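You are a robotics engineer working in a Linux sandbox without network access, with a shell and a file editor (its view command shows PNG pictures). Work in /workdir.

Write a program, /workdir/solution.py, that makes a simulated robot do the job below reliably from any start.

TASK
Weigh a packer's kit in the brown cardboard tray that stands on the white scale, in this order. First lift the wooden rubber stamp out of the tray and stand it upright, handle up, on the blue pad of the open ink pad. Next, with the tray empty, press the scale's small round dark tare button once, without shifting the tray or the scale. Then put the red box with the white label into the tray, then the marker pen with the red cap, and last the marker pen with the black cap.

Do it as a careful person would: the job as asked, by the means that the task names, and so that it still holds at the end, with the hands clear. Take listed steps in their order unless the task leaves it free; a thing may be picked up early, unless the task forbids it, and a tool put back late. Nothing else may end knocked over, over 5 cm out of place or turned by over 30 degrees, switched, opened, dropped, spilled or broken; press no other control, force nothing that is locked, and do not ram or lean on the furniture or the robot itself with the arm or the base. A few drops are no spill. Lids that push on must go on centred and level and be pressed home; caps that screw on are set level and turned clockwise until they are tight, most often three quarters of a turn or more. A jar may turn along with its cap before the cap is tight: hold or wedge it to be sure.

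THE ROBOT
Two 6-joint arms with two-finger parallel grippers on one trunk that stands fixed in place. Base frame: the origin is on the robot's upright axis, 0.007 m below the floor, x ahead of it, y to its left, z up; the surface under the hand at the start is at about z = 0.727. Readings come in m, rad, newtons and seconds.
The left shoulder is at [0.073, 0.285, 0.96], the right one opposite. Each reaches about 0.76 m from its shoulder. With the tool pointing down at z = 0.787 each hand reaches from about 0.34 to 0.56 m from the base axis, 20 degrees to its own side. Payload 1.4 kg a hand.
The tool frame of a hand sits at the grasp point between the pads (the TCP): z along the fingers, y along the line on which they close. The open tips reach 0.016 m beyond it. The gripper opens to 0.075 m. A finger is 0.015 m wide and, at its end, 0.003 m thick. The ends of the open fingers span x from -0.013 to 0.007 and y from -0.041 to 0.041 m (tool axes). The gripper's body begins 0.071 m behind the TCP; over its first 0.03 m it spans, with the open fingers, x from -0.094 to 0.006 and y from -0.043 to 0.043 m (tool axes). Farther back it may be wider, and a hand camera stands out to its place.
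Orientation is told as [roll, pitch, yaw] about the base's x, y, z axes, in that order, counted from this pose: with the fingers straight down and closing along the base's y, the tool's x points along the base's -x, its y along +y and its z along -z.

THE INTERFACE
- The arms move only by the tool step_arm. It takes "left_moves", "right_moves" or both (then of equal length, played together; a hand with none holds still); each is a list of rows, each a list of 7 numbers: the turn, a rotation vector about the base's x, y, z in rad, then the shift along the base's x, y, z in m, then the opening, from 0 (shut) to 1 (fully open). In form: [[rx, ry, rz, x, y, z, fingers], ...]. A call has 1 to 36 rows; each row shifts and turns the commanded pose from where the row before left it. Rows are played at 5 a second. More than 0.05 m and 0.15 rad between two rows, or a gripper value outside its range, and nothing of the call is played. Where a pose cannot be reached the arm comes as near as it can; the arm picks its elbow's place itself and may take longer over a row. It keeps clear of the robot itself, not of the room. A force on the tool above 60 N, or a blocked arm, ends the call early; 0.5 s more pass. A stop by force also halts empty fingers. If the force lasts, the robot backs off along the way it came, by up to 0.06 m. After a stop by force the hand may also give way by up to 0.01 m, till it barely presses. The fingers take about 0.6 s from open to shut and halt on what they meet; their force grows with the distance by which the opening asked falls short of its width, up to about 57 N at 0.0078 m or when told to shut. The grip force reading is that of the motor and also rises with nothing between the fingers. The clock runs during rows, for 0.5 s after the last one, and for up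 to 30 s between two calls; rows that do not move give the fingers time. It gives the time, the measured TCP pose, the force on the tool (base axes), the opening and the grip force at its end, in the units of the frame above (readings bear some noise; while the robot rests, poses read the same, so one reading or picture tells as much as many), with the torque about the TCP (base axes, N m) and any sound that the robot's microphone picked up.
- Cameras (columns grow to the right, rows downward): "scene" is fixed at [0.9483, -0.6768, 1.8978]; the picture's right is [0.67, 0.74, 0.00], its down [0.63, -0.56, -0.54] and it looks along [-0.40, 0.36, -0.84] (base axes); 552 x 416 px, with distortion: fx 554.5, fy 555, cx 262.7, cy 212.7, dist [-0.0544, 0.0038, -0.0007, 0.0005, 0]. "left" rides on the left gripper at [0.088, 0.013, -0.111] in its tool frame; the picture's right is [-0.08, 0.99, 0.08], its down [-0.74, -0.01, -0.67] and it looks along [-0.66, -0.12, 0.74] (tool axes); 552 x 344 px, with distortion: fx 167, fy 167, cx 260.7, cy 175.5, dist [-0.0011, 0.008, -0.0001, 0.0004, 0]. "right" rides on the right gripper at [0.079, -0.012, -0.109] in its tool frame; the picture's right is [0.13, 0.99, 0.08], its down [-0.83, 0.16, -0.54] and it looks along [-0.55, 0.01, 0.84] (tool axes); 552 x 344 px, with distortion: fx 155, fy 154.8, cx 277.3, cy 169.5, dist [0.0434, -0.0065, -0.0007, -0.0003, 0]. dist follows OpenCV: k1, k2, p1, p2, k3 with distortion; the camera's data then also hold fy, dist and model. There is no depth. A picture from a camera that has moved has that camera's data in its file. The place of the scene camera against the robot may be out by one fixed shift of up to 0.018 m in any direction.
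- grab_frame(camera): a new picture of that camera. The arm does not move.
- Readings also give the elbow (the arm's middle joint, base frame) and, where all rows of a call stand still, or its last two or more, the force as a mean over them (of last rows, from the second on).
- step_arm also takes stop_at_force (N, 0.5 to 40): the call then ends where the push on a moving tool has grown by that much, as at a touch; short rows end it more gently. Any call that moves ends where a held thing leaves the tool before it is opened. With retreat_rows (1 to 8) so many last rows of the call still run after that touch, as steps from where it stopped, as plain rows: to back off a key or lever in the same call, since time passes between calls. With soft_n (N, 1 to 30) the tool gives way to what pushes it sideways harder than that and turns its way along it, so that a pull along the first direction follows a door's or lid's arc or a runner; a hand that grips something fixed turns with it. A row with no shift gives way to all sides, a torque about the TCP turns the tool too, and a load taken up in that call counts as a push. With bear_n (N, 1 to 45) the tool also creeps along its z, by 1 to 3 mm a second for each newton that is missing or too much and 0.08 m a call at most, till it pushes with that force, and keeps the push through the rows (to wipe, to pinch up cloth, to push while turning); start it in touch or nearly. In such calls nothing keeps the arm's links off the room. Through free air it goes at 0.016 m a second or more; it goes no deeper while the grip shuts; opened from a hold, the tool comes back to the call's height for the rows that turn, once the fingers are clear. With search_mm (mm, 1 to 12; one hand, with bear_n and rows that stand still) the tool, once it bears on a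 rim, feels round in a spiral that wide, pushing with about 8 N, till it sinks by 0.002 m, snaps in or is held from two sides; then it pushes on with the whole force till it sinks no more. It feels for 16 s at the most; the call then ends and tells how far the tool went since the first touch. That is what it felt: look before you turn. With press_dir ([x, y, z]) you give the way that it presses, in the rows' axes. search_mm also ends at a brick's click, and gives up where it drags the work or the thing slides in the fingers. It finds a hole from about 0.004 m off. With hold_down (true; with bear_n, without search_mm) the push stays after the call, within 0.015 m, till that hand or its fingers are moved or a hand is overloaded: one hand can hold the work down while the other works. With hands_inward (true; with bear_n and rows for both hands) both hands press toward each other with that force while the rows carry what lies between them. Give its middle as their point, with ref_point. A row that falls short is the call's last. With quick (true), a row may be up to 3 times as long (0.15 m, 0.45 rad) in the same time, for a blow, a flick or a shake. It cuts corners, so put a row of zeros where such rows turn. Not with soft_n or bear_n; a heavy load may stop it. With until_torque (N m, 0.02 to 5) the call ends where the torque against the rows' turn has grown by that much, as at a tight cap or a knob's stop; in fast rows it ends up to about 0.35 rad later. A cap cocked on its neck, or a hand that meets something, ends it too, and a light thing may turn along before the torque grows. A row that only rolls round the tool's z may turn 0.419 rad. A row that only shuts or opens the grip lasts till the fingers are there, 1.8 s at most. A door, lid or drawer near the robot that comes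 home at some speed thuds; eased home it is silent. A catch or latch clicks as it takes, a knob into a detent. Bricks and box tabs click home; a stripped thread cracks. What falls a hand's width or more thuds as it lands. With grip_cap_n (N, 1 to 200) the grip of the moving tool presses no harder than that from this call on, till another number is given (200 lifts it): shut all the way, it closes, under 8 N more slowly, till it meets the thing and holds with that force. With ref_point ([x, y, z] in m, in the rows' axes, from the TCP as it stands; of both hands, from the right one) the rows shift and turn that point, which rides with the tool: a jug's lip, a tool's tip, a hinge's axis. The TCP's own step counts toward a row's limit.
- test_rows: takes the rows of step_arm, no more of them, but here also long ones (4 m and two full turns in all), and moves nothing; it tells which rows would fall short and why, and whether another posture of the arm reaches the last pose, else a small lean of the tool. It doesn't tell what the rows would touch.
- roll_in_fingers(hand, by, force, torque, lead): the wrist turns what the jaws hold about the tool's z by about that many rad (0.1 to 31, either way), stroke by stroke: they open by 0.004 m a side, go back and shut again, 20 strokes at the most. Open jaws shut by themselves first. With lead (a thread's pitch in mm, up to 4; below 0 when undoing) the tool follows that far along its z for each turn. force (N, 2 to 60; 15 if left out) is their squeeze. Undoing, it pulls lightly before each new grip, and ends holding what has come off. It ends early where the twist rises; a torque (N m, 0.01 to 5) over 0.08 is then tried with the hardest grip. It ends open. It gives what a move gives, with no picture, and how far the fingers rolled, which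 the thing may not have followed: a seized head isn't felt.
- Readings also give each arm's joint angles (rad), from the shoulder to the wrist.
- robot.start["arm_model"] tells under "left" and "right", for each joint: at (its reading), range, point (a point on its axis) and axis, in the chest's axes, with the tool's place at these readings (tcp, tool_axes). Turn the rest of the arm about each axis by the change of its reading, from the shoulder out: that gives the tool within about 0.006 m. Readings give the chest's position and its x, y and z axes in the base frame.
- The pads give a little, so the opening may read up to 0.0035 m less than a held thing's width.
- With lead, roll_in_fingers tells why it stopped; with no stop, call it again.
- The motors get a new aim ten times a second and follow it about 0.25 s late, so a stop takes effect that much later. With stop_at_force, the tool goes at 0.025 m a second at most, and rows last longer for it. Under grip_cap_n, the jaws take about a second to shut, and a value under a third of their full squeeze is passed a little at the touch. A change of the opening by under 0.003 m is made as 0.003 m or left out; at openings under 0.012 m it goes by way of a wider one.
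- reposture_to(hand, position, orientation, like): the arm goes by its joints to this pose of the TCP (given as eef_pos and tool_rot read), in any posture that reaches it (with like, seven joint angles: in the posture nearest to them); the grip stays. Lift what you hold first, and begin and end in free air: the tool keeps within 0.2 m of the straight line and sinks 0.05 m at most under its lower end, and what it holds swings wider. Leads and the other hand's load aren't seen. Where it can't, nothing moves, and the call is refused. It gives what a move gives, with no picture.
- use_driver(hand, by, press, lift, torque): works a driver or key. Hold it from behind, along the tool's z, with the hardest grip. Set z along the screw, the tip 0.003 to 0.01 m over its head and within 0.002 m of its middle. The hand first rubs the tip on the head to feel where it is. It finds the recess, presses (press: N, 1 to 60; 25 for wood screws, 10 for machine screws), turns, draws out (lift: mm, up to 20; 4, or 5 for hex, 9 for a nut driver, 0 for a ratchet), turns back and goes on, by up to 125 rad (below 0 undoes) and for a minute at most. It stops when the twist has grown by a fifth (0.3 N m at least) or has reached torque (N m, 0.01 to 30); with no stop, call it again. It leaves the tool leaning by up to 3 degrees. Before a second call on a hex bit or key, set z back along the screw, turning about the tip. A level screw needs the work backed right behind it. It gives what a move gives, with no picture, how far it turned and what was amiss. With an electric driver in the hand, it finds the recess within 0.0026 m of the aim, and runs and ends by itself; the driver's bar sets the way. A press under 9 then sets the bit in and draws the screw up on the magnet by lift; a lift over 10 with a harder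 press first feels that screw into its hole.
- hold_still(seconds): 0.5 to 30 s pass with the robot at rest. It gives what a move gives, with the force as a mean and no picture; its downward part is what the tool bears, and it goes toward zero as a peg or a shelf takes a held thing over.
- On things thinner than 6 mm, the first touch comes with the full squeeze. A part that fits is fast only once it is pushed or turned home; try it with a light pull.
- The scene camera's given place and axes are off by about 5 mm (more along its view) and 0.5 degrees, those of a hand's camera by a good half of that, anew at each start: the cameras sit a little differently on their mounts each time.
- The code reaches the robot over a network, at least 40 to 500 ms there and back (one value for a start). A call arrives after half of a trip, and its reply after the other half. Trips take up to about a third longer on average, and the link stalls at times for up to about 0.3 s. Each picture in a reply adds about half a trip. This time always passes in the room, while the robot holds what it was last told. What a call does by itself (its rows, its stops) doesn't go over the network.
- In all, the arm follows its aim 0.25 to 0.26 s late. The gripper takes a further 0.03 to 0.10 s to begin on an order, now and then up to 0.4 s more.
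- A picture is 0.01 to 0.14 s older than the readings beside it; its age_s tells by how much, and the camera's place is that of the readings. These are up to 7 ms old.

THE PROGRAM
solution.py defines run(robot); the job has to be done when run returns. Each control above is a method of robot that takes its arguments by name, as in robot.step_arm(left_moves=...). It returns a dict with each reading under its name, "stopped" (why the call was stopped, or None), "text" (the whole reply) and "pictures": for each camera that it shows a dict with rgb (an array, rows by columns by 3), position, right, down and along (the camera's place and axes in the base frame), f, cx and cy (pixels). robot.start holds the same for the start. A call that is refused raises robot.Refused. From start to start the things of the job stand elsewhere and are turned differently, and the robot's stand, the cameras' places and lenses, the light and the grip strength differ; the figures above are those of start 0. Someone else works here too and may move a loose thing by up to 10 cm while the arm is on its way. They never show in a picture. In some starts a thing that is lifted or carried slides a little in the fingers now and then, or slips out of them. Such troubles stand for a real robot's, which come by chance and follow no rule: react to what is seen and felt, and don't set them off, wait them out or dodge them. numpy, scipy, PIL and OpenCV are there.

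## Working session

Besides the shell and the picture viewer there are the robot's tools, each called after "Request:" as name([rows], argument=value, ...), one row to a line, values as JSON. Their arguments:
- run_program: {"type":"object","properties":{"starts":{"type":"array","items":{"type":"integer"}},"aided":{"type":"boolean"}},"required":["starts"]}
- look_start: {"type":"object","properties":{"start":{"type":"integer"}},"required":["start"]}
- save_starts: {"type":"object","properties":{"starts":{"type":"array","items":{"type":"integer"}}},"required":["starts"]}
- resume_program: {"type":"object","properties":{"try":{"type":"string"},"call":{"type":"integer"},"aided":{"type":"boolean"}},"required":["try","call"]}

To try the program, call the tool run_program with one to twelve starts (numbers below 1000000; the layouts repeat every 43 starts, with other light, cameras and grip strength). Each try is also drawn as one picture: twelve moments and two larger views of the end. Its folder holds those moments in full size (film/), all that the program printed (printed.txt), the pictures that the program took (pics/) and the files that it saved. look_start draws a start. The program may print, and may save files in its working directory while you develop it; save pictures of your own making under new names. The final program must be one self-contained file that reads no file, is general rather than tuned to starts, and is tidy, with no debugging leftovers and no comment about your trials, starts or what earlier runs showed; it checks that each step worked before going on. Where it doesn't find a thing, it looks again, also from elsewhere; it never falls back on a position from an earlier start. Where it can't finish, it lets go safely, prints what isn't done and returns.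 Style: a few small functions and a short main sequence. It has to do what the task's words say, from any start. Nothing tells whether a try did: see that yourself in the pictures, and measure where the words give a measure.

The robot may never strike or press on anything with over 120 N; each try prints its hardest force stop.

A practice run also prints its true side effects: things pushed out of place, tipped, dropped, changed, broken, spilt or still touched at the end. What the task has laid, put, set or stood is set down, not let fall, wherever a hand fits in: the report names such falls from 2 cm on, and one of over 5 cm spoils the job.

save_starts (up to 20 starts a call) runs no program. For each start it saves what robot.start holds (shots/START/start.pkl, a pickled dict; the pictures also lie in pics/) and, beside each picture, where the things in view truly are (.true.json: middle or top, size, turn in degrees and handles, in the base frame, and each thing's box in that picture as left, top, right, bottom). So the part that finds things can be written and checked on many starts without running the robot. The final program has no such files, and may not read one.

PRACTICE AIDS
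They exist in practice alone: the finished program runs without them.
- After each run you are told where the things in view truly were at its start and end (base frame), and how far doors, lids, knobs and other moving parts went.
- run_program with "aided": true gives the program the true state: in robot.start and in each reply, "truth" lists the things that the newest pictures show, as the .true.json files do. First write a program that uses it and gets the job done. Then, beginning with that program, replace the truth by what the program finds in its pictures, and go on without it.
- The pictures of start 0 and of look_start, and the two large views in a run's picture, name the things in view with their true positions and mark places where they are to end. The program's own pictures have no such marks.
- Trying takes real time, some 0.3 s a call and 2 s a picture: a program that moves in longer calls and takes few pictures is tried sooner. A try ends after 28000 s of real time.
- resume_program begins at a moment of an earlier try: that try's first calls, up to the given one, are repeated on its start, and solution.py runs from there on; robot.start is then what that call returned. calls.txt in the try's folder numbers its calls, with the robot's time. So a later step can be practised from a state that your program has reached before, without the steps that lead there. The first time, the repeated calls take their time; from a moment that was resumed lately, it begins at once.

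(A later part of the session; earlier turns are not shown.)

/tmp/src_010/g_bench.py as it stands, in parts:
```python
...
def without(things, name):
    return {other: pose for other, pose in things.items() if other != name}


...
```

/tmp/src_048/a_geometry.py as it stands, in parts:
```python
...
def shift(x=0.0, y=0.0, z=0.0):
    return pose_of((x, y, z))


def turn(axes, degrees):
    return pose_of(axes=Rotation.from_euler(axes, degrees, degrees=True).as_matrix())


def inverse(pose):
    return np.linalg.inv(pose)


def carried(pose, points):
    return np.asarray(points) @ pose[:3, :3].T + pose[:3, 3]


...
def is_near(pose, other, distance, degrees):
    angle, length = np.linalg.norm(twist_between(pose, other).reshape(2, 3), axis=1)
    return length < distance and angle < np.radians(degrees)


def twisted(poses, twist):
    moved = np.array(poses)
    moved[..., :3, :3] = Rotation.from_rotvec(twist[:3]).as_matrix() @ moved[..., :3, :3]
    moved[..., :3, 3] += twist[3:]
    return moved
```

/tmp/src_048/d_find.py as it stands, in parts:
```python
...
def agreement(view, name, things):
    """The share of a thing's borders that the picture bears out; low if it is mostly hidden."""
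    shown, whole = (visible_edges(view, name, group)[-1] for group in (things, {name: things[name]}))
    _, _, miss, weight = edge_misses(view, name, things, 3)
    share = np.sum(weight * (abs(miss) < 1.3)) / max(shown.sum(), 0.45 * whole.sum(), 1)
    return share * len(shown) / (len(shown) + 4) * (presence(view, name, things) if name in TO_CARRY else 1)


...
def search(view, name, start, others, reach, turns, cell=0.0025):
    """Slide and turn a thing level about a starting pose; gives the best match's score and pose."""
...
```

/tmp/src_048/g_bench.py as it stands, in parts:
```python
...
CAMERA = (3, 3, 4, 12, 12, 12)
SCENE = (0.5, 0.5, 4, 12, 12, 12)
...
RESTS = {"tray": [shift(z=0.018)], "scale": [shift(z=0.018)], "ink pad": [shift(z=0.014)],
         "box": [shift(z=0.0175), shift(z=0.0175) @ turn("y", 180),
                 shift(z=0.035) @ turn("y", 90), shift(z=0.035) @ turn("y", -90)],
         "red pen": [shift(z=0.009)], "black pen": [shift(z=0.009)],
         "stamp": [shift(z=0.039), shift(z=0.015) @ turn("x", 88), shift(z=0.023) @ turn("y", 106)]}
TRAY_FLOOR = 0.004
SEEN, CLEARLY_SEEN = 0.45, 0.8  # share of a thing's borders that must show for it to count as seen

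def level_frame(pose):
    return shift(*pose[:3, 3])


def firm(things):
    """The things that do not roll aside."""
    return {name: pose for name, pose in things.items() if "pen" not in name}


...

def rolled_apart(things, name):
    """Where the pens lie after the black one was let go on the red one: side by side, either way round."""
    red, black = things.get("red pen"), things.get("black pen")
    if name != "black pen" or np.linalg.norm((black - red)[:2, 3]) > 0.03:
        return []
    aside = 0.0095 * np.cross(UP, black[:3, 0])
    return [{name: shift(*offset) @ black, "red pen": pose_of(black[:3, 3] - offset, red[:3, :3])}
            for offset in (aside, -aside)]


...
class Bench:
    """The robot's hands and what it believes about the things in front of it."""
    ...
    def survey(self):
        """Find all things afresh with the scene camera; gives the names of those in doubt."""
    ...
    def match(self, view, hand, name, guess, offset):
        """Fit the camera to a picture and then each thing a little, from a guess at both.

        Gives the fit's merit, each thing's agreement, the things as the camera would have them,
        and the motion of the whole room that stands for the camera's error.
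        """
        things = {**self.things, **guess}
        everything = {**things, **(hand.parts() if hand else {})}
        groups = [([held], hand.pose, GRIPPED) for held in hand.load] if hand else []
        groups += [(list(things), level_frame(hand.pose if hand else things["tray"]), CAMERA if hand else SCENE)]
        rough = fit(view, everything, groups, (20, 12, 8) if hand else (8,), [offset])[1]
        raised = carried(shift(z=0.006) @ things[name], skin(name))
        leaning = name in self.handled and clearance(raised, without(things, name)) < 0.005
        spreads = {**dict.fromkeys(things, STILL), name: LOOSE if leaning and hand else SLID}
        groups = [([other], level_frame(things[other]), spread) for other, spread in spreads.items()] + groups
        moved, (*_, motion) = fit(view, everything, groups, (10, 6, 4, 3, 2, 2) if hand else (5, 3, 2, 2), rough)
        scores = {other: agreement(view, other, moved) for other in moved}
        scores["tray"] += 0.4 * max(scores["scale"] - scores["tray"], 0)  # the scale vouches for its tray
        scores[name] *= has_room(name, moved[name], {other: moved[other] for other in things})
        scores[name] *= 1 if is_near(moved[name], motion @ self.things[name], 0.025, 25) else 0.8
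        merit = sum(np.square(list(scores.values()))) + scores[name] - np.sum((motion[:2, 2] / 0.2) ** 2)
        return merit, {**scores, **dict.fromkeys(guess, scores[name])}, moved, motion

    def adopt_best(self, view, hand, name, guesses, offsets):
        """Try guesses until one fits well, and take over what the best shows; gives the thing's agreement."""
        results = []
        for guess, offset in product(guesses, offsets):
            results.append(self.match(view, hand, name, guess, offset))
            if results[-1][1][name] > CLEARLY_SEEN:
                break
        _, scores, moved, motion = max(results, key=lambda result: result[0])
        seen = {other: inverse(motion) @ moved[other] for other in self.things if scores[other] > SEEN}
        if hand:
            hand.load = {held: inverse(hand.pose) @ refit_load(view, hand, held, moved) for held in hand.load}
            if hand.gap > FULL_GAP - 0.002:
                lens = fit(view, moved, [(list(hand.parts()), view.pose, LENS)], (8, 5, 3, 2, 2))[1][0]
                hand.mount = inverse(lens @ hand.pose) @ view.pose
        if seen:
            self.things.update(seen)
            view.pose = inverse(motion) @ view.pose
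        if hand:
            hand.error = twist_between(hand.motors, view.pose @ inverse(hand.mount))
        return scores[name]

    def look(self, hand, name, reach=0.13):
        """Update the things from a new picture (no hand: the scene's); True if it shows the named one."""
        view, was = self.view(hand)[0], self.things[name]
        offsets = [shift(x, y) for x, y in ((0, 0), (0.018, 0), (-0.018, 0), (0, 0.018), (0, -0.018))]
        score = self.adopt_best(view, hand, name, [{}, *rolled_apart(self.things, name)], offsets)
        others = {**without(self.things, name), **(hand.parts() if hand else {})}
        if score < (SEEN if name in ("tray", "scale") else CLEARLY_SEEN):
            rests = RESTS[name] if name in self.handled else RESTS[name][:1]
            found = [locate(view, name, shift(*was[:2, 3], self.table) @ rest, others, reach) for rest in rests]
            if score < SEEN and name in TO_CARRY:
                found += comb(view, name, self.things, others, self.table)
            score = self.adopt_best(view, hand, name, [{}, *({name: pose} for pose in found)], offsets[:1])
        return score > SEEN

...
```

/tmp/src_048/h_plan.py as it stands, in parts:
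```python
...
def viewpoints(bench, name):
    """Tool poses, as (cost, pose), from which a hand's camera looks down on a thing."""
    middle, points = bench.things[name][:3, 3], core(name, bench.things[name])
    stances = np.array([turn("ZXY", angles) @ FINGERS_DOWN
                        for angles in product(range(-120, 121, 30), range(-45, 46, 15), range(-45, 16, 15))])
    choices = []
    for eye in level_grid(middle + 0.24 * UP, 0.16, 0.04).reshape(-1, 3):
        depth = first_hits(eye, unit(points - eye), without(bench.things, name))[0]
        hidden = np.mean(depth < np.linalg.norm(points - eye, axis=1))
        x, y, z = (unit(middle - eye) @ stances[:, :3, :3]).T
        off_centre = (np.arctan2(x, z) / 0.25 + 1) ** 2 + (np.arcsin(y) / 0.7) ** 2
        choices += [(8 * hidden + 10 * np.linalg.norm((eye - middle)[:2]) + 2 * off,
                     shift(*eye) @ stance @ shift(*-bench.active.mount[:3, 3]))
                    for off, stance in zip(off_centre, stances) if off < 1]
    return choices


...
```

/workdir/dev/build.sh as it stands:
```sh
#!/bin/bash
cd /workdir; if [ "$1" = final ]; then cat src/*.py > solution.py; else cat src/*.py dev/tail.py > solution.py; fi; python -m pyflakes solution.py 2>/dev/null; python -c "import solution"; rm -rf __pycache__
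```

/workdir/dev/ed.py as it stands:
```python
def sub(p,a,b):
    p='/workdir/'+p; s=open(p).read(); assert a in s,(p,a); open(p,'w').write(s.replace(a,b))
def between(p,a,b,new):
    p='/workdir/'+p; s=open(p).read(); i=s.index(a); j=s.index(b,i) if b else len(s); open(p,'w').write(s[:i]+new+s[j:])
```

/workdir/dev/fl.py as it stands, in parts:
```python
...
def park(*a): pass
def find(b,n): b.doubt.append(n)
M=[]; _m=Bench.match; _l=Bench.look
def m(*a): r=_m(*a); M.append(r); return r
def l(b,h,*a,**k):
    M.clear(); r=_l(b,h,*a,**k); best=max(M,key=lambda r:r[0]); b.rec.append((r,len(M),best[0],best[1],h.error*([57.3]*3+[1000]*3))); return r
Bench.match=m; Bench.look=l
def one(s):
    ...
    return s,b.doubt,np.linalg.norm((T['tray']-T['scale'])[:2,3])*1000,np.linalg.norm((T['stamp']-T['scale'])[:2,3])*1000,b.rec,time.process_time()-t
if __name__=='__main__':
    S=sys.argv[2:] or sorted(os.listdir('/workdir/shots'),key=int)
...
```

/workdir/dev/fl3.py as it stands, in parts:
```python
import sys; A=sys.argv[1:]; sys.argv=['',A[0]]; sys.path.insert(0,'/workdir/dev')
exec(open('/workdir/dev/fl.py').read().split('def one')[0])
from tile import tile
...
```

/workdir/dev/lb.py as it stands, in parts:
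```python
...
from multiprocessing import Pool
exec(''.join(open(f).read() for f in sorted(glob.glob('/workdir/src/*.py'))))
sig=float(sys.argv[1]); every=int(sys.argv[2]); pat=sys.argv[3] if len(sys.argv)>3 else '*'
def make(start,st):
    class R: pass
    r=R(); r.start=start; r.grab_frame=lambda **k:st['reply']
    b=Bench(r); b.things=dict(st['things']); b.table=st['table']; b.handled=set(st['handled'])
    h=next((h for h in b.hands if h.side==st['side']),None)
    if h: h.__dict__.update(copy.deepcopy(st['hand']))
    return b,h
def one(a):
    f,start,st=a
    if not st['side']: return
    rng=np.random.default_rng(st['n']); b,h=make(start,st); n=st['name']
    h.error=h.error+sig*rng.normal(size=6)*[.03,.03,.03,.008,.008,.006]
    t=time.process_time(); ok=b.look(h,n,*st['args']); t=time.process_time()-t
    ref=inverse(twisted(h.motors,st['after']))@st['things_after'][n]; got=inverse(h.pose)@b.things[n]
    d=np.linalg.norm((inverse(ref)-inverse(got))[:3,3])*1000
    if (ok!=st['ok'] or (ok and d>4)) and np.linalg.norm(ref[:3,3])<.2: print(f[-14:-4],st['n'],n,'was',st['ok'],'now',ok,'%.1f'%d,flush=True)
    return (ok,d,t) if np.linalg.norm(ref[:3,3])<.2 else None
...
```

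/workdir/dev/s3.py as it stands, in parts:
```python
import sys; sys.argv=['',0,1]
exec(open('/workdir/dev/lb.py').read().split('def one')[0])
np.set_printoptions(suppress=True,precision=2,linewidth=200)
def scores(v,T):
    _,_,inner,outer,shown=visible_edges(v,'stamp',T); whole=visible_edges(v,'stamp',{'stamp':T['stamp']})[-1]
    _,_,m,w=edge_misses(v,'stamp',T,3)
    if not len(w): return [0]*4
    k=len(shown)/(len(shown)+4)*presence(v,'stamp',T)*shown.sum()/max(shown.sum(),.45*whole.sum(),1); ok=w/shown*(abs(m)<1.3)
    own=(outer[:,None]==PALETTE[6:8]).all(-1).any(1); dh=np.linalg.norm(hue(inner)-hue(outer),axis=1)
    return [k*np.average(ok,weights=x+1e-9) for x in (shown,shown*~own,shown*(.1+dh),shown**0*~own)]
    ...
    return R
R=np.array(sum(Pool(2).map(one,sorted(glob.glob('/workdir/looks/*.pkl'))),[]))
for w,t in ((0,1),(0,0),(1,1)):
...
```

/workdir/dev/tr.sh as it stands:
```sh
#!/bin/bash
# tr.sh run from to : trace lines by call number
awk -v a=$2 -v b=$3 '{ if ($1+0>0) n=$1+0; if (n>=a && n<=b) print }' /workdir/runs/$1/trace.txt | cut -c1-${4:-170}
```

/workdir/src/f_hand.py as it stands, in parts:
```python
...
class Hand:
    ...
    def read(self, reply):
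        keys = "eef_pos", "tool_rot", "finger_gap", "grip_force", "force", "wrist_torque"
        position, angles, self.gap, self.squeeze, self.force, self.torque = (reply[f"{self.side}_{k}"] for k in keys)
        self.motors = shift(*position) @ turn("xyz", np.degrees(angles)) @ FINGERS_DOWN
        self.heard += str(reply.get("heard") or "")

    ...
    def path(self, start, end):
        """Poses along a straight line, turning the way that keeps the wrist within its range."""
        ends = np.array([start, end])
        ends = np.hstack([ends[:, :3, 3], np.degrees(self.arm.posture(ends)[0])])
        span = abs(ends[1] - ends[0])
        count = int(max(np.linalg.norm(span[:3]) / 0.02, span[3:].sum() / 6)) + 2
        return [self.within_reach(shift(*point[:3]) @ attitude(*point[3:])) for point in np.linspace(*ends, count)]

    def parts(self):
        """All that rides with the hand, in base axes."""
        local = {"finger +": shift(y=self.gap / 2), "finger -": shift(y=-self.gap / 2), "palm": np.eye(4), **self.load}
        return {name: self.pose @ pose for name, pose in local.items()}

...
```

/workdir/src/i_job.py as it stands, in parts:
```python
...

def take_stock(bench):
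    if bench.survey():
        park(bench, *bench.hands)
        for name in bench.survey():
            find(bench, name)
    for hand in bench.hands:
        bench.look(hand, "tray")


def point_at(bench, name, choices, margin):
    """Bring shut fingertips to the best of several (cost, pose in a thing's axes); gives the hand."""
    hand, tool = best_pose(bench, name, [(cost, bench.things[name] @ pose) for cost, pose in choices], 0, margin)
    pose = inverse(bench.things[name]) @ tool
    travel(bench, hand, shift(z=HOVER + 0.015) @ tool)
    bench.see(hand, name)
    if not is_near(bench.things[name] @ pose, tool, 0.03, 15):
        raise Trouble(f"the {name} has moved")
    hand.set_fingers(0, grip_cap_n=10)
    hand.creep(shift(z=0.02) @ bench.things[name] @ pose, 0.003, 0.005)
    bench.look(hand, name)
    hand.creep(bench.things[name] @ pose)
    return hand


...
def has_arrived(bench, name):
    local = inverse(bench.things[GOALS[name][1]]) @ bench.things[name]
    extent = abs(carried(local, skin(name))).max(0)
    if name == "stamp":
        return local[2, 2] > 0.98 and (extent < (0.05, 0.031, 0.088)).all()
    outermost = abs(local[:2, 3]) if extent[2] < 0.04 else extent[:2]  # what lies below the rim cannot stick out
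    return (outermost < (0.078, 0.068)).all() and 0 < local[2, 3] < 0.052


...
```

```bash
cd /workdir && export OMP_NUM_THREADS=1 OPENBLAS_NUM_THREADS=1; python - <<'E'
import sys; sys.path.insert(0,'dev'); sys.dont_write_bytecode=True
from ed import *
G='src/g_bench.py'
sub(G,'''SEEN, CLEARLY_SEEN = 0.45, 0.8  # share''','''SEEN, WELL_SEEN, CLEARLY_SEEN = 0.45, 0.65, 0.8  # share''')
sub(G,'''def firm(things):''','''def ring(radius, count):
    return [shift(*carried(turn("z", 360 * index / count), (radius, 0, 0))) for index in range(count)]


def off_centre(things):
    """How far the tray stands from the middle of the scale's plate."""
    return np.linalg.norm((things["tray"] - things["scale"])[:3, 3])


def firm(things):''')
between(G,'def rolled_apart','''    red, black = things.get''','''def other_guesses(things, name):
    """The tray may be amid the scale after all; a pen let go on the other one may have rolled to either side."""
    if name == "tray":
        return [{name: things["scale"]}] if off_centre(things) > 0.006 else []
''')
sub(G,'''        scores["tray"] += 0.4 * max(scores["scale"] - scores["tray"], 0)  # the scale vouches for its tray
''','''        vouched = 0.4 * max(scores["scale"] - scores["tray"], 0)  # the scale speaks for a tray that stands on it
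        scores["tray"] += vouched if off_centre(moved) < 0.025 else -0.25 * scores["tray"]
''')
between(G,'    def look(self','''            rests = RESTS[name] if''','''    def gauge(self, hand):
        """Measure a hand's error for the first time, when it may be large; the things stay as surveyed."""
        things = dict(self.things)
        if self.adopt_best(self.view(hand)[0], hand, "scale", [{}], [shift(), *ring(0.05, 8)]) < SEEN:
            hand.error = np.zeros(6)
        self.things = things

    def look(self, hand, name, reach=0.13):
        """Update the things from a new picture (no hand: the scene's); True if it shows the named one."""
        view, was, landmark = self.view(hand)[0], self.things[name], name in ("tray", "scale")
        offsets = [shift(), *ring(0.018, 4), *ring(0.04, 6 if landmark else 0)]
        score = self.adopt_best(view, hand, name, [{}, *other_guesses(self.things, name)], offsets)
        others = {**without(self.things, name), **(hand.parts() if hand else {})}
        if score < (SEEN if landmark else CLEARLY_SEEN):
''')
sub(G,'SEEN, WELL_SEEN, CLEARLY_SEEN = 0.45, 0.65, 0.8','SEEN, CLEARLY_SEEN = 0.45, 0.8')
sub('src/h_plan.py','off_centre','squint')
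sub('src/h_plan.py','''        squint = (np''','''        squints = (np''')
sub('src/h_plan.py','''+ 2 * off,''','''+ 2 * squint,''')
sub('src/h_plan.py','''for off, stance in zip(squint, stances) if off < 1]''','''for squint, stance in zip(squints, stances) if squint < 1]''')
J='src/i_job.py'
between(J,'def take_stock','def point_at','''def take_stock(bench):
    doubtful = bench.survey()
    if doubtful:
        park(bench, *bench.hands)
        doubtful = bench.survey()
    for hand in bench.hands:
        bench.gauge(hand)
    for name in doubtful:
        find(bench, name)


''')
sub(J,'''    outermost = abs(local''','''    if name == "box" and abs(local[2, :3]).max() < 0.97:  # it leans on the rim
        return False
    outermost = abs(local''')
sub('dev/fl.py','_l=Bench.look','_l=Bench.gauge')
sub('dev/fl.py','Bench.look=l','Bench.gauge=l')
sub('dev/fl.py','b.rec.append((r,','b.rec.append((bool(h.error.any()),')
E
time python dev/fl.py src; python dev/fl.py src 27 1016 2005 2013; python - <<'E'
import pickle,numpy as np
a=pickle.load(open('/tmp/fl_src_048.pkl','rb'))
E
cat > dev/lb2.py <<'E'
"""lb2.py srcdir sigma traysigma every: perturbed looks at tray and scale"""
import sys; A=sys.argv[1:]; sys.argv=['',A[1],A[3]]
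exec(open('/workdir/dev/lb.py').read().split('def one')[0].replace('/workdir/src',A[0]))
import warnings; warnings.simplefilter('ignore')
def one(a):
    f,start,st=a
    rng=np.random.default_rng(st['n']+int(f[-6:-4].strip('t'))*1000); b,h=make(start,st); n=st['name']
    h.error=h.error+sig*rng.normal(size=6)*[.03,.03,.03,.008,.008,.006]
    if n=='tray': b.things[n]=shift(*float(A[2])*rng.normal(size=2))@b.things[n]
    t=time.process_time(); ok=b.look(h,n,*st['args']); t=time.process_time()-t
    ref=inverse(twisted(h.motors,st['after']))@st['things_after'][n]; got=inverse(h.pose)@b.things[n]
    d=min(np.linalg.norm((inverse(ref)-inverse(got@turn('z',y)))[:3,3])*1000 for y in (0,180))
    return ok,d,t,f[-14:-4],st['n']
if __name__=='__main__':
    jobs=[(f,s,st) for f in sorted(glob.glob('/workdir/looks/*.pkl')) for s,o in [pickle.load(open(f,'rb'))] for st in o if st['side'] and st['name'] in ('tray','scale') and st['n']>8][::every]
    R=Pool(2).map(one,jobs,1); X=np.array([r[:3] for r in R])
    print(A,len(X),'unseen',(X[:,0]==0).sum(),'off>4',((X[:,0]==1)&(X[:,1]>4)).sum(),'off>10',((X[:,0]==1)&(X[:,1]>10)).sum(),'median %.2f time %.2f'%(np.median(X[:,1]),X[:,2].mean()))
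    print('  ',*['%s:%d:%.0f'%(r[3][-2:],r[4],r[1]) for r in R if r[0] and r[1]>4][:25])
E
```

```text
44 [] off 1 1 | 1 n1 m6.4 t0.89 s0.93 2 0 0 -6 -20 15 | 1 n1 m6.0 t0.93 s0.92 -2 2 4 -3 -33 10
49 [] off 6 6 | 1 n1 m5.5 t0.96 s0.93 -1 -3 -0 -11 1 -2 | 1 n1 m5.2 t0.94 s0.96 -2 -1 4 -5 5 0
1016 [] off 1 1 | 1 n9 m1.3 t0.59 s0.66 -6 7 1 -4 99 12 | 1 n1 m6.2 t0.93 s0.96 1 -2 -5 -12 6 1
80 time 2.8 rms [1.6 1.7 2.5 6.4 9.7 6.8] max [ 6.  4.  6. 22. 33. 26.]
27 [] off 0 0 | 1 n7 m5.9 t0.94 s0.94 6 3 4 -1 27 3 | 1 n1 m5.3 t0.92 s0.96 1 -2 -5 -8 1 7
1016 [] off 1 1 | 1 n9 m1.3 t0.59 s0.66 -6 7 1 -4 99 12 | 1 n1 m6.2 t0.93 s0.96 1 -2 -5 -12 6 1
2005 [] off 1 1 | 1 n7 m5.3 t0.96 s0.94 6 4 4 -8 14 3 | 1 n1 m6.1 t0.96 s0.95 0 -2 -6 -20 -11 7
2013 [] off 1 1 | 1 n1 m5.5 t0.95 s0.93 -0 -1 3 -12 2 5 | 1 n1 m6.3 t0.88 s0.92 -0 -1 -2 -10 1 4
4 time 4.2 rms [ 2.5  2.4  4.3  5.3 11.2  1.9] max [ 6.  4.  6. 20. 27.  7.]
real	1m53.056s
user	3m40.086s
sys	0m1.899s
```

```bash
cd /workdir && export OMP_NUM_THREADS=1 OPENBLAS_NUM_THREADS=1; python - <<'E'
import sys; sys.path.insert(0,'dev'); sys.dont_write_bytecode=True
from ed import *
G='src/g_bench.py'
between(G,'        things = dict(self.things)\n        if self.adopt','        self.things = things\n\n    def look','''        things, offsets = dict(self.things), [shift(), *ring(0.05, 6), *ring(0.09, 12)]
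        score = self.adopt_best(self.view(hand)[0], hand, "scale", [{}], offsets)
        if score < SEEN or np.linalg.norm(hand.error[3:]) > 0.05:
            hand.error = np.zeros(6)
''')
E
python dev/fl.py src 27 1016 2005 2013; python dev/lb2.py /tmp/src_048 2 0 2; python dev/lb2.py /workdir/src 2 0 2
```

```text
27 [] off 0 0 | 1 n6 m5.9 t0.94 s0.94 6 3 4 -1 27 3 | 1 n1 m5.3 t0.92 s0.96 1 -2 -5 -8 1 7
1016 [] off 1 1 | 1 n17 m5.4 t0.96 s0.96 6 4 5 -9 30 1 | 1 n1 m6.2 t0.93 s0.96 1 -2 -5 -12 6 1
2005 [] off 1 1 | 1 n6 m5.3 t0.96 s0.94 6 4 4 -8 14 3 | 1 n1 m6.1 t0.96 s0.95 0 -2 -6 -20 -11 7
2013 [] off 1 1 | 1 n1 m5.5 t0.95 s0.93 -0 -1 3 -12 2 5 | 1 n1 m6.3 t0.88 s0.92 -0 -1 -2 -10 1 4
4 time 4.7 rms [ 2.8  2.6  4.5  4.9 13.2  2.1] max [ 6.  4.  6. 20. 30.  7.]
['/tmp/src_048', '2', '0', '2'] 179 unseen 7 off>4 9 off>10 6 median 0.13 time 1.75
   11:132:12 14:166:19 18:160:4 21:150:42 t4:73:17 29:86:4 32:76:19 40:141:5 t8:128:29
['/workdir/src', '2', '0', '2'] 179 unseen 4 off>4 5 off>10 2 median 0.11 time 2.20
   18:160:4 t4:73:17 29:86:4 32:76:19 40:141:5
```

```bash
cd /workdir && export OMP_NUM_THREADS=1 OPENBLAS_NUM_THREADS=1; python dev/lb2.py /workdir/src 0 0 1
```

```text
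['/workdir/src', '0', '0', '1'] 357 unseen 6 off>4 0 off>10 0 median 0.00 time 1.33
  
```

```bash
cd /workdir && export OMP_NUM_THREADS=1 OPENBLAS_NUM_THREADS=1; python dev/lb2.py /tmp/src_048 0.5 0.025 2; python dev/lb2.py /workdir/src 0.5 0.025 2
```

```text
['/tmp/src_048', '0.5', '0.025', '2'] 179 unseen 17 off>4 53 off>10 45 median 0.22 time 2.67
   t1:75:31 t1:108:18 t1:148:48 11:137:12 14:202:43 17:79:11 17:108:17 17:144:27 18:81:31 20:70:36 20:146:41 21:71:5 22:82:12 22:143:20 22:149:42 23:72:16 23:105:17 23:110:35 23:153:10 23:159:8 t7:144:66 t7:149:21 t9:72:6 t9:78:15 t9:104:35
Still running in the background as job /tmp/bash_jobs.1000/af9f2d71f977 (pid 13836).
```

```bash
cat /tmp/bash_jobs.1000/af9f2d71f977/stdout | tail -2; cd /workdir; python - <<'E'
import pickle,glob
exec(''.join(open(f).read() for f in sorted(glob.glob('/workdir/src/*.py'))))
print([(f[-14:-4],st['n'],st['name']) for f in sorted(glob.glob('/workdir/looks/*.pkl')) for s,o in [pickle.load(open(f,'rb'))] for st in o if st['side'] and st['name'] in ('tray','scale') and st['n']>8 and not st['ok']])
E
```

```text
['/workdir/src', '0.5', '0.025', '2'] 179 unseen 5 off>4 14 off>10 8 median 0.05 time 7.28
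   18:160:4 22:82:12 23:159:5 t9:72:6 24:127:24 27:80:23 27:160:13 31:103:34 31:194:19 37:112:16 37:147:8 38:169:18 40:141:5 t8:98:9
[('30_start24', 80, 'tray'), ('30_start24', 83, 'tray'), ('30_start24', 85, 'tray'), ('30_start24', 87, 'tray'), ('30_start39', 108, 'tray'), ('30_start40', 146, 'tray')]
```

```bash
cd /workdir && export OMP_NUM_THREADS=1 OPENBLAS_NUM_THREADS=1; python - <<'E'
import sys; sys.path.insert(0,'dev'); sys.dont_write_bytecode=True
from ed import *
G='src/g_bench.py'
sub(G,'for guess, offset in product(guesses, offsets):','for offset, guess in product(offsets, guesses):')
sub(G,'if off_centre(things) > 0.006 else','if off_centre(things) > 0.012 else')
E
awk 'length>120 {print FILENAME": "FNR": "length}' src/*.py; dev/build.sh; rm -rf /tmp/src_052; cp -r src /tmp/src_052
```

```text
(no output)
```

Request:
run_program(starts=[1016,2005,2013,1024,1025,1026])

```text
start 1016: the program ran to its end; ended at 295 s after 162 calls; force stops 0; side effects: none; picture: runs/053_start1016/film.png
truly, at the start (base frame, m): rubber stamp middle [0.452, -0.174, 0.782], turned 91.0 degrees; ink pad top [0.455, 0.164, 0.735], turned 113.0 degrees; packing scale tare button middle [0.341, -0.231, 0.74], slid to -0.0 (shut 0.0, open 0.002); sealed box of zip bags middle [0.397, -0.378, 0.738], turned -174.0 degrees; packing tray middle [0.452, -0.174, 0.764], turned 91.0 degrees; marker pen middle [0.616, -0.311, 0.73], turned 123.0 degrees; marker pen middle [0.612, -0.114, 0.73], turned 108.0 degrees; packing scale middle [0.426, -0.174, 0.73], turned -89.0 degrees; ink pad middle [0.422, 0.15, 0.729], turned 113.0 degrees
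truly, at the end (base frame, m): rubber stamp middle [0.458, 0.163, 0.774], turned 115.0 degrees; ink pad top [0.455, 0.164, 0.735], turned 113.0 degrees; packing scale tare button middle [0.341, -0.231, 0.74], slid to -0.0 (shut 0.0, open 0.002); sealed box of zip bags middle [0.468, -0.174, 0.76], turned -178.0 degrees; packing tray middle [0.449, -0.174, 0.764], turned 91.0 degrees; marker pen middle [0.407, -0.176, 0.751], turned 94.0 degrees; marker pen middle [0.424, -0.174, 0.752], turned 92.0 degrees; packing scale middle [0.426, -0.174, 0.73], turned -89.0 degrees; ink pad middle [0.422, 0.15, 0.729], turned 113.0 degrees; wooden bench dog middle [0.671, -0.536, 0.744], turned 95.0 degrees
truly, parts that move: packing scale tare button slides from 0 (shut) to 2 (open) mm: -0 at the start, -0 to 0.8 on the way, -0 at the end
Done.
calls 162 robot time 289.1 cpu 61

start 2005: the program ran to its end; ended at 332 s after 173 calls; force stops 0; side effects: none; picture: runs/053_start2005/film.png
truly, at the start (base frame, m): rubber stamp middle [0.452, -0.174, 0.782], turned 91.0 degrees; ink pad top [0.455, 0.164, 0.735], turned 113.0 degrees; packing scale tare button middle [0.341, -0.231, 0.74], slid to -0.0 (shut 0.0, open 0.002); sealed box of zip bags middle [0.397, -0.378, 0.738], turned -174.0 degrees; packing tray middle [0.452, -0.174, 0.764], turned 91.0 degrees; marker pen middle [0.616, -0.311, 0.73], turned 123.0 degrees; marker pen middle [0.612, -0.114, 0.73], turned 108.0 degrees; packing scale middle [0.426, -0.174, 0.73], turned -89.0 degrees; ink pad middle [0.422, 0.15, 0.729], turned 113.0 degrees
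truly, at the end (base frame, m): rubber stamp middle [0.457, 0.162, 0.774], turned 115.0 degrees; ink pad top [0.455, 0.164, 0.735], turned 113.0 degrees; packing scale tare button middle [0.341, -0.231, 0.74], slid to -0.0 (shut 0.0, open 0.002); sealed box of zip bags middle [0.467, -0.174, 0.76], turned -179.0 degrees; packing tray middle [0.452, -0.174, 0.764], turned 91.0 degrees; marker pen middle [0.405, -0.175, 0.751], turned 93.0 degrees; marker pen middle [0.423, -0.175, 0.752], turned 91.0 degrees; packing scale middle [0.426, -0.174, 0.73], turned -89.0 degrees; wooden bench dog middle [0.671, -0.536, 0.744], turned 95.0 degrees
truly, parts that move: packing scale tare button slides from 0 (shut) to 2 (open) mm: -0 at the start, -0 to 1.9 on the way, -0 at the end
Done.
calls 173 robot time 325.2 cpu 93

start 2013: the program ran to its end; ended at 331 s after 183 calls; force stops 0; side effects: marker pen was let fall 3 cm into its place; picture: runs/053_start2013/film.png
truly, at the start (base frame, m): rubber stamp middle [0.55, -0.045, 0.778], turned 82.0 degrees; ink pad top [0.401, 0.211, 0.731], turned -111.0 degrees; packing scale tare button middle [0.431, -0.083, 0.736], slid to -0.0 (shut 0.0, open 0.002); sealed box of zip bags middle [0.393, -0.266, 0.734], turned -20.0 degrees; packing tray middle [0.55, -0.045, 0.76], turned 82.0 degrees; marker pen middle [0.794, -0.307, 0.726], turned 52.0 degrees; marker pen middle [0.669, 0.193, 0.726], turned 75.0 degrees; ink pad middle [0.435, 0.198, 0.725], turned -111.0 degrees; packing scale middle [0.524, -0.041, 0.726], turned -98.0 degrees
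truly, at the end (base frame, m): rubber stamp middle [0.407, 0.208, 0.77], turned 68.0 degrees; ink pad top [0.401, 0.211, 0.731], turned -111.0 degrees; packing scale tare button middle [0.431, -0.083, 0.736], slid to -0.0 (shut 0.0, open 0.002); sealed box of zip bags middle [0.53, -0.034, 0.756], turned -12.0 degrees; packing tray middle [0.552, -0.041, 0.76], turned 83.0 degrees; marker pen middle [0.588, -0.042, 0.747], turned 84.0 degrees; marker pen middle [0.604, -0.048, 0.747], turned 84.0 degrees; ink pad middle [0.435, 0.198, 0.725], turned -111.0 degrees; wooden bench dog middle [0.599, -0.612, 0.74], turned 88.0 degrees
truly, parts that move: packing scale tare button slides from 0 (shut) to 2 (open) mm: -0 at the start, -0 to 0.9 on the way, -0 at the end
Done.
calls 183 robot time 327.2 cpu 67

start 1024: the program ran to its end; ended at 451 s after 244 calls; force stops 0; side effects: none; picture: runs/053_start1024/film.png
truly, at the start (base frame, m): rubber stamp middle [0.55, -0.045, 0.778], turned 82.0 degrees; ink pad top [0.401, 0.211, 0.731], turned -111.0 degrees; packing scale tare button middle [0.431, -0.083, 0.736], slid to -0.0 (shut 0.0, open 0.002); sealed box of zip bags middle [0.393, -0.266, 0.734], turned -20.0 degrees; packing tray middle [0.55, -0.045, 0.76], turned 82.0 degrees; marker pen middle [0.794, -0.307, 0.726], turned 52.0 degrees; marker pen middle [0.669, 0.193, 0.726], turned 75.0 degrees; ink pad middle [0.435, 0.198, 0.725], turned -111.0 degrees; packing scale middle [0.524, -0.041, 0.726], turned -98.0 degrees
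truly, at the end (base frame, m): rubber stamp middle [0.409, 0.208, 0.77], turned 68.0 degrees; ink pad top [0.401, 0.211, 0.731], turned -111.0 degrees; packing scale tare button middle [0.431, -0.083, 0.736], slid to -0.0 (shut 0.0, open 0.002); sealed box of zip bags middle [0.528, -0.035, 0.756], turned -10.0 degrees; packing tray middle [0.55, -0.042, 0.76], turned 83.0 degrees; marker pen middle [0.586, -0.043, 0.747], turned 89.0 degrees; marker pen middle [0.602, -0.049, 0.753], turned 84.0 degrees; ink pad middle [0.435, 0.198, 0.725], turned -111.0 degrees; wooden bench dog middle [0.599, -0.612, 0.74], turned 88.0 degrees
truly, parts that move: packing scale tare button slides from 0 (shut) to 2 (open) mm: -0 at the start, -0 to 1.6 on the way, -0 at the end
Another go is needed: stopped in row 8 (right hand): the held thing left the tool; the commanded pose is now the measured one.
Another go is needed: the fingers missed the red pen.
Done.
calls 244 robot time 447.4 cpu 110

start 1025: the program ran to its end; ended at 407 s after 202 calls; force stops 0; side effects: none; picture: runs/053_start1025/film.png
truly, at the start (base frame, m): rubber stamp middle [0.45, -0.214, 0.771], turned 93.0 degrees; ink pad top [0.435, 0.076, 0.724], turned -64.0 degrees; packing scale tare button middle [0.34, -0.274, 0.729], slid to -0.0 (shut 0.0, open 0.002); sealed box of zip bags middle [0.3, -0.392, 0.728], turned 38.0 degrees; packing tray middle [0.45, -0.214, 0.753], turned 93.0 degrees; marker pen middle [0.635, -0.408, 0.719], turned 53.0 degrees; marker pen middle [0.708, 0.015, 0.719], turned -71.0 degrees; ink pad middle [0.467, 0.092, 0.718], turned -64.0 degrees; packing scale middle [0.424, -0.216, 0.719], turned -87.0 degrees
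truly, at the end (base frame, m): rubber stamp middle [0.437, 0.08, 0.763], turned 116.0 degrees; ink pad top [0.435, 0.076, 0.724], turned -64.0 degrees; packing scale tare button middle [0.34, -0.274, 0.729], slid to -0.0 (shut 0.0, open 0.002); sealed box of zip bags middle [0.464, -0.213, 0.75], turned 3.0 degrees; packing tray middle [0.449, -0.214, 0.753], turned 93.0 degrees; marker pen middle [0.408, -0.214, 0.742], turned 103.0 degrees; marker pen middle [0.417, -0.219, 0.758], turned -84.0 degrees; packing scale middle [0.424, -0.216, 0.719], turned -87.0 degrees; wooden bench dog middle [0.605, -0.616, 0.733], turned 86.0 degrees
truly, parts that move: packing scale tare button slides from 0 (shut) to 2 (open) mm: -0 at the start, -0 to 1.3 on the way, -0 at the end
Another go is needed: the box has moved.
STALL 184 [0.8 0.5 -0.3 -3.3 1.8 -1.4] [-0.07, -0.02, -0.07] 1.4
Done.
calls 202 robot time 398.8 cpu 106

start 1026: the program ran to its end; ended at 435 s after 223 calls; force stops 0; side effects: none; picture: runs/053_start1026/film.png
truly, at the start (base frame, m): rubber stamp middle [0.372, -0.002, 0.779], turned 81.0 degrees; ink pad top [0.39, 0.147, 0.732], turned 3.0 degrees; packing scale tare button middle [0.253, -0.038, 0.737], slid to -0.0 (shut 0.0, open 0.002); sealed box of zip bags middle [0.384, -0.193, 0.735], turned 53.0 degrees; packing tray middle [0.372, -0.002, 0.761], turned 81.0 degrees; marker pen middle [0.561, -0.251, 0.727], turned -46.0 degrees; marker pen middle [0.545, 0.291, 0.727], turned -174.0 degrees; packing scale middle [0.346, 0.002, 0.727], turned -99.0 degrees; ink pad middle [0.388, 0.183, 0.726], turned 3.0 degrees
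truly, at the end (base frame, m): rubber stamp middle [0.387, 0.149, 0.771], turned -177.0 degrees; ink pad top [0.39, 0.147, 0.732], turned 3.0 degrees; packing scale tare button middle [0.253, -0.038, 0.737], slid to -0.0 (shut 0.0, open 0.002); sealed box of zip bags middle [0.358, 0.0, 0.757], turned 171.0 degrees; packing tray middle [0.372, -0.002, 0.761], turned 81.0 degrees; marker pen middle [0.414, -0.006, 0.749], turned 80.0 degrees; marker pen middle [0.425, -0.011, 0.761], turned 81.0 degrees; ink pad middle [0.388, 0.183, 0.726], turned 3.0 degrees
truly, parts that move: packing scale tare button slides from 0 (shut) to 2 (open) mm: -0 at the start, -0 to 1.9 on the way, -0 at the end
Another go is needed: the stamp cannot be set down as it is held.
Done.
calls 223 robot time 430.7 cpu 115
```

```bash
cd /workdir; dev/tr.sh 053_start1026 1 95 175 | grep -vE "  fingers" | cut -c1-165; cd dev; cat > tchk.py <<'E'
import sys,glob,re,numpy as np
for d in sorted(sum([glob.glob('/workdir/runs/'+a+'/trace.txt') for a in sys.argv[1:]],[])):
    T=open(d).read(); P=np.array([[float(x) for x in m] for m in re.findall(r'look \w+ tray \w+ .*?\((-?\d+) (-?\d+) ',T)]); E=np.array([[float(x) for x in m.split()] for m in re.findall(r'err\[([^]]*)\]',T)])
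    print(d.split('/')[-2].replace('_start',':'),'tray range %.0f'%np.linalg.norm(P-P[0],axis=1).max(),'err %.0f'%np.linalg.norm(E[:,3:],axis=1).max(),end=' | ')
E
python tchk.py '053*' '048*'
```

```text
3 PLAN stamp ('left', '(-3 3 20|135 0 180)', array([-39.,   1.,   0.,  73.]))
6 look left stamp True 0/1 0/1 2/5 0/2 tra0.93 ink0.85 box0.98 red0.80 sca0.96 sta0.78 (368 -5 781|81 0 0) err[1.1 1.4 2.0 -2.7 4.0 4.4]
9 look left stamp True 0/5 0/2 tra0.94 ink0.84 box0.98 red0.74 sca0.96 sta0.73 (368 -5 781|81 0 0) err[1.1 1.2 1.9 -2.9 4.4 3.5]
12   crept [0.1 0.1 0.2 -0.3 1.7 -0.5] F [4.0, -2.8, 0.8]
17 look left ink pad True 0/1 tra0.85 ink0.86 box0.92 bla0.95 sca0.95 sta0.44 (386 146 734|3 0 0) err[-0.4 1.7 1.8 -4.3 3.9 5.6] (-4 -0 20|136 0 179)
20 look left ink pad True 0/1 tra0.89 ink0.91 box0.92 bla0.93 sca0.90 sta0.51 (386 146 734|3 0 0) err[-0.5 1.4 1.9 -4.2 5.5 5.4] (9 -0 24|130 18 161)
Another go is needed: the stamp cannot be set down as it is held.
26 look left tray False 5/11 0/2 tra0.11 ink0.94 bla0.93 sca0.27 sta0.66 (368 -4 738|80 -0 0) err[-1.2 1.4 1.9 -1.4 6.2 1.2] (9 0 23|129 17 160)
28 look left tray False 3/11 0/2 ink0.93 bla0.95 sca0.19 sta0.65 (368 -4 738|80 -0 0) err[-0.8 1.6 2.1 -1.2 8.5 0.3] (9 0 23|129 17 161)
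30 look left tray False 1/11 0/2 tra0.17 ink0.93 bla0.95 sca0.42 sta0.64 (368 -4 738|80 -0 0) err[-0.8 1.6 2.1 -1.3 8.6 0.4] (9 0 24|130 17 161)
33 look left tray False 1/11 0/2 tra0.26 ink0.92 bla0.94 sca0.51 sta0.66 (368 -4 738|80 -0 0) err[-0.9 1.5 1.9 -1.8 7.4 1.0] (8 0 23|130 16 161)
40   crept [0.2 0.4 -0.1 -2.2 -0.6 -3.2] F [-5.3, 3.0, 7.1]
46 look left stamp True 0/1 ink0.91 bla0.92 sca0.14 sta0.94 (527 188 759|-65 0 -0) err[-1.1 1.3 2.1 -1.5 7.9 0.8]
46 PLAN stamp ('left', '(3 -2 20|-30 0 180)', array([-10.,   1.,   1.,  93.]))
52 look left stamp True 0/1 ink0.90 bla0.90 sta0.82 (526 188 759|-64 0 -0) err[-1.4 1.7 1.9 -2.3 3.6 5.1]
55 look left stamp True 2/5 0/4 ink0.89 bla0.87 sta0.54 (527 189 759|-64 -0 -0) err[-1.8 1.4 1.8 -1.7 2.5 6.7]
58   crept [0.1 0.1 -0.3 1.5 0.6 -1.4] F [0.6, 0.0, 1.7]
63 look left ink pad True 0/1 tra0.92 ink0.87 box0.95 red0.27 bla0.92 sca0.96 sta0.35 (386 147 734|3 -0 0) err[-0.4 1.5 1.9 -4.0 5.6 6.0] (-4 0 21|-30 -0 180)
66 look left ink pad True 0/1 tra0.92 ink0.89 box0.95 bla0.89 sca0.97 sta0.36 (386 147 734|3 -0 0) err[-0.5 1.6 1.7 -4.7 4.9 6.3] (-4 0 21|-30 -0 180)
69 look left ink pad True 0/1 tra0.91 ink0.88 box0.94 bla0.88 sca0.92 sta0.39 (386 147 734|3 -0 0) err[-0.5 1.6 1.6 -4.8 4.3 5.7] (-4 0 21|-30 -0 180)
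71 look left ink pad True 0/1 tra0.91 ink0.84 box0.95 bla0.86 sca0.92 sta0.39 (386 147 734|3 -0 0) err[-0.5 1.6 1.6 -4.6 4.2 5.4] (-4 0 21|-30 -0 180)
73   crept [0.0 -0.1 -0.0 0.9 -0.3 -0.9] F [-0.3, -0.2, 2.1]
84 look left stamp True 3/5 0/4 tra0.92 ink0.89 box0.96 bla0.92 sca0.96 sta0.73 (383 148 773|-176 0 0) err[-0.5 1.6 1.8 -4.1 5.4 5.1]
87 look right scale True 0/1 tra0.97 ink0.21 box0.95 sca0.97 (367 -5 738|81 0 0) err[1.5 -1.9 -0.7 -8.2 -0.0 2.0]
92 look right scale True 0/1 tra0.99 bla0.60 sca0.96 (368 -5 738|80 0 0) err[1.4 -1.8 -0.8 -7.7 0.6 1.6]
95   crept [-0.0 0.0 -0.2 0.5 -0.0 -1.1] F [-1.2, 0.5, 1.9]
   ! 99 {'heard': 'click'}
048:102 tray range 4 err 21 | 048:105 tray range 6 err 40 | 048:107 tray range 3 err 16 | 048:114 tray range 7 err 18 | 048:118 tray range 2 err 21 | 048:119 tray range 4 err 30 | 048:120 tray range 4 err 18 | 048:121 tray range 7 err 26 | 048:122 tray range 6 err 21 | 048:141 tray range 8 err 21 | 048:144 tray range 3 err 17 | 048:98 tray range 3 err 26 | 053:1016 tray range 3 err 45 | 053:1024 tray range 6 err 13 | 053:1025 tray range 11 err 28 | 053:1026 tray range 3 err 9 | 053:2005 tray range 2 err 72 | 053:2013 tray range 4 err 22 | 
```

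```bash
cd /workdir && python - <<'E'
import re,numpy as np,glob
for r in ('053_start2005','053_start1016','048_start105'):
    L=[l.strip() for l in open('runs/%s/trace.txt'%r) if 'err[' in l or 'PLAN' in l]; print(r)
    bad=[i for i,l in enumerate(L) if 'err[' in l and np.linalg.norm([float(x) for x in re.search(r'err\[([^]]*)\]',l)[1].split()][3:])>35]
    for i in sorted({j for i in bad for j in (i-1,i,i+1) if j<len(L)}): print('  ',L[i][:165])
E
```

```text
053_start2005
   164 look right black pen False 12/15 0/10 tra0.94 sca0.96 box0.91 red0.67 bla0.40 (409 -187 757|91 -1 -0) err[1.0 -0.9 -5.0 -14.2 -15.8 8.6]
   167 look left black pen False 11/15 1/10 tra0.29 ink0.59 sca0.20 sta0.19 bla0.12 (409 -187 757|91 -1 -0) err[2.8 5.3 5.8 10.0 -67.5 -21.9]
   168 look right black pen True 6/15 0/2 tra0.90 ink0.59 sca0.95 sta0.66 box0.93 bla0.74 (408 -187 757|92 -1 -1) err[0.4 -3.4 -5.4 -19.7 -14.7 1.9]
053_start1016
   3 PLAN stamp ('left', '(0 0 18|45 40 180)', array([-52.,  47.,   1.,   3.]))
   6 look left stamp True 16/17 0/1 0/5 0/2 tra0.90 box0.96 red0.57 bla0.92 sca0.96 sta0.65 (442 -167 780|92 0 0) err[4.5 6.7 4.2 -5.7 34.7 -25.1]
   8 look left stamp True 3/5 0/2 tra0.92 box0.96 bla0.91 sca0.94 sta0.55 (442 -167 780|91 0 -0) err[4.0 6.5 3.8 -4.8 34.8 -28.7]
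   17 look left ink pad True 0/1 tra0.97 ink0.93 bla0.71 sca0.87 sta0.49 (445 177 733|113 -0 0) err[-0.4 7.6 3.5 -13.1 24.6 -22.3] (12 -0 16|52 26 -151)
   20 look left ink pad True 0/1 tra0.96 ink0.93 bla0.71 sca0.85 sta0.49 (444 177 733|114 -0 0) err[-0.5 7.2 3.8 -15.0 24.9 -19.3] (13 -0 15|52 26 -152)
   23 look left ink pad True 0/1 tra0.91 ink0.89 bla0.70 sca0.82 sta0.48 (443 177 733|114 -0 0) err[-0.4 7.2 4.1 -15.6 26.1 -19.0] (13 -0 15|52 25 -152)
   26 look left ink pad True 0/1 tra0.86 ink0.89 bla0.61 sca0.81 sta0.51 (442 177 733|114 0 0) err[-0.3 7.1 4.2 -16.4 25.8 -19.0] (13 -0 15|52 25 -152)
   37 look left stamp True 1/5 0/4 tra0.97 ink0.73 bla0.70 sca0.86 sta0.60 (445 176 772|115 0 -0) err[-0.5 7.4 4.0 -15.4 24.9 -20.5]
   40 look right scale True 0/1 tra0.98 box0.91 red0.75 bla0.87 sca0.96 (441 -166 737|92 0 0) err[0.5 -2.1 -5.0 -6.5 2.5 1.3]
048_start105
   164 look left black pen True 7/15 0/2 tra0.98 sca0.63 box0.77 red0.49 bla0.68 (480 61 760|83 -1 2) err[0.1 1.9 1.2 3.3 29.9 -1.4]
   170 look left stamp True 4/5 ink0.73 sta0.84 (476 294 783|-85 1 0) err[-0.4 0.5 0.9 -0.8 39.8 5.0]
```

```bash
cd /workdir && export OMP_NUM_THREADS=1 OPENBLAS_NUM_THREADS=1; diff -r src /tmp/src_052 && python - <<'E'
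import sys; sys.path.insert(0,'dev'); sys.dont_write_bytecode=True
from ed import *
G='src/g_bench.py'
sub(G,'''        groups += [(list(things), level_frame(hand.pose if hand else things["tray"]), CAMERA if hand else SCENE)]
''','''        anchor = level_frame(hand.pose if hand else things["tray"])
        groups += [(list(things), anchor, CAMERA if hand else SCENE)]
''')
sub(G,'''        scores = {other: agreement(view, other, moved) for other in moved}
''','''        trust = 1 if is_near(motion @ anchor, anchor, 0.04, 15) else 0.65  # a leap needs clearer evidence
        scores = {other: trust * agreement(view, other, moved) for other in moved}
''')
sub(G,'''        score = self.adopt_best(self.view(hand)[0], hand, "scale", [{}], offsets)
        if score < SEEN or np.linalg.norm(hand.error[3:]) > 0.05:
            hand.error = np.zeros(6)
''','''        self.adopt_best(self.view(hand)[0], hand, "scale", [{}], offsets)
''')
E
python dev/replay.py 053_start2005 new | grep -E "look left" | cut -c1-160 & python dev/fl.py src 27 1016 2005 44; wait; python dev/lb2.py /workdir/src 2 0 2
```

```text
27 [] off 0 0 | 1 n6 m5.9 t0.94 s0.94 6 3 4 -1 27 3 | 1 n1 m5.3 t0.92 s0.96 1 -2 -5 -8 1 7
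1016 [] off 1 1 | 1 n17 m5.4 t0.96 s0.96 6 4 5 -9 30 1 | 1 n1 m6.2 t0.93 s0.96 1 -2 -5 -12 6 1
2005 [] off 1 1 | 1 n6 m5.3 t0.96 s0.94 6 4 4 -8 14 3 | 1 n1 m6.1 t0.96 s0.95 0 -2 -6 -20 -11 7
44 [] off 1 1 | 1 n1 m6.4 t0.89 s0.93 2 0 0 -6 -20 15 | 1 n1 m6.0 t0.93 s0.92 -2 2 4 -3 -33 10
4 time 3.8 rms [ 3.   2.5  4.6  5.5 20.9  4.6] max [ 6.  4.  6. 20. 33. 15.]
6 look left stamp True 5/6 0/1 1/5 0/2 tra0.89 box0.94 red0.55 bla0.90 sca0.88 sta0.65 (436 -188 782|92 -0 0) err[4.5 6.6 3.8 -10.7 13.9 -23.1]
8 look left stamp True 3/5 0/2 tra0.94 box0.97 bla0.89 sca0.96 sta0.58 (436 -188 782|91 -0 0) err[4.0 6.4 3.2 -10.5 13.9 -26.8]
16 look left ink pad True 0/1 tra0.92 ink0.93 box0.71 bla0.72 sca0.88 sta0.40 (442 156 735|113 -0 0) err[-0.2 7.5 3.0 -16.3 3.6 -19.9] (9 -0 15|53 25 -151)
19 look left ink pad True 0/1 tra0.95 ink0.94 red0.39 bla0.65 sca0.87 sta0.42 (441 156 735|113 -0 0) err[-0.4 7.1 3.4 -17.1 5.6 -17.7] (9 -0 15|53 25 -152)
22 look left ink pad True 0/1 tra0.92 ink0.91 bla0.55 sca0.83 sta0.44 (442 156 735|113 -0 0) err[-0.2 7.0 3.4 -16.2 6.0 -17.2] (9 -1 15|53 24 -152)
25 look left ink pad True 0/1 tra0.90 ink0.88 bla0.54 sca0.82 sta0.45 (443 156 735|113 -0 0) err[-0.1 7.1 3.1 -14.7 5.9 -16.8] (9 -1 15|53 24 -152)
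36 look left stamp True 2/5 0/4 tra0.97 ink0.88 red0.58 bla0.61 sca0.89 sta0.66 (444 154 774|115 -0 -0) err[-0.3 7.1 3.4 -15.4 5.7 -18.6]
167 look left black pen False 14/15 9/10 tra0.12 ink0.39 sca0.15 sta0.13 bla0.14 (409 -187 757|91 -1 -0) err[-0.3 7.1 3.4 -15.4 5.7 -18.6]
['/workdir/src', '2', '0', '2'] 179 unseen 5 off>4 7 off>10 4 median 0.11 time 1.72
   14:40:26 18:160:4 t4:73:17 24:77:14 29:86:4 32:76:19 40:141:5
```

```bash
cd /workdir && python - <<'E'
import re,numpy as np,glob
J=[]
for d in sum([glob.glob('runs/%s*/trace.txt'%r) for r in ('028','029','030','034','047','048','053')],[]):
    last={'left':np.zeros(3),'right':np.zeros(3)}
    for l in open(d):
        m=re.search(r'look (left|right) .*err\[([^]]*)\]',l)
        if m:
            e=np.array(m[2].split(),float)[3:]; J.append((round(float(np.linalg.norm(e-last[m[1]]))),d[5:-10],l.split()[0])); last[m[1]]=e
print(len(J),sorted(J)[-7:])
E
awk 'length>120 {print FILENAME": "FNR": "length}' src/*.py; dev/build.sh; rm -rf /tmp/src_054; cp -r src /tmp/src_054
```

```text
2144 [(26, '034_start100', '116'), (29, '030_start40', '144'), (29, '053_start2005', '6'), (30, '047_start2', '2'), (43, '053_start1016', '6'), (64, '030_start27', '2'), (78, '053_start2005', '167')]
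```

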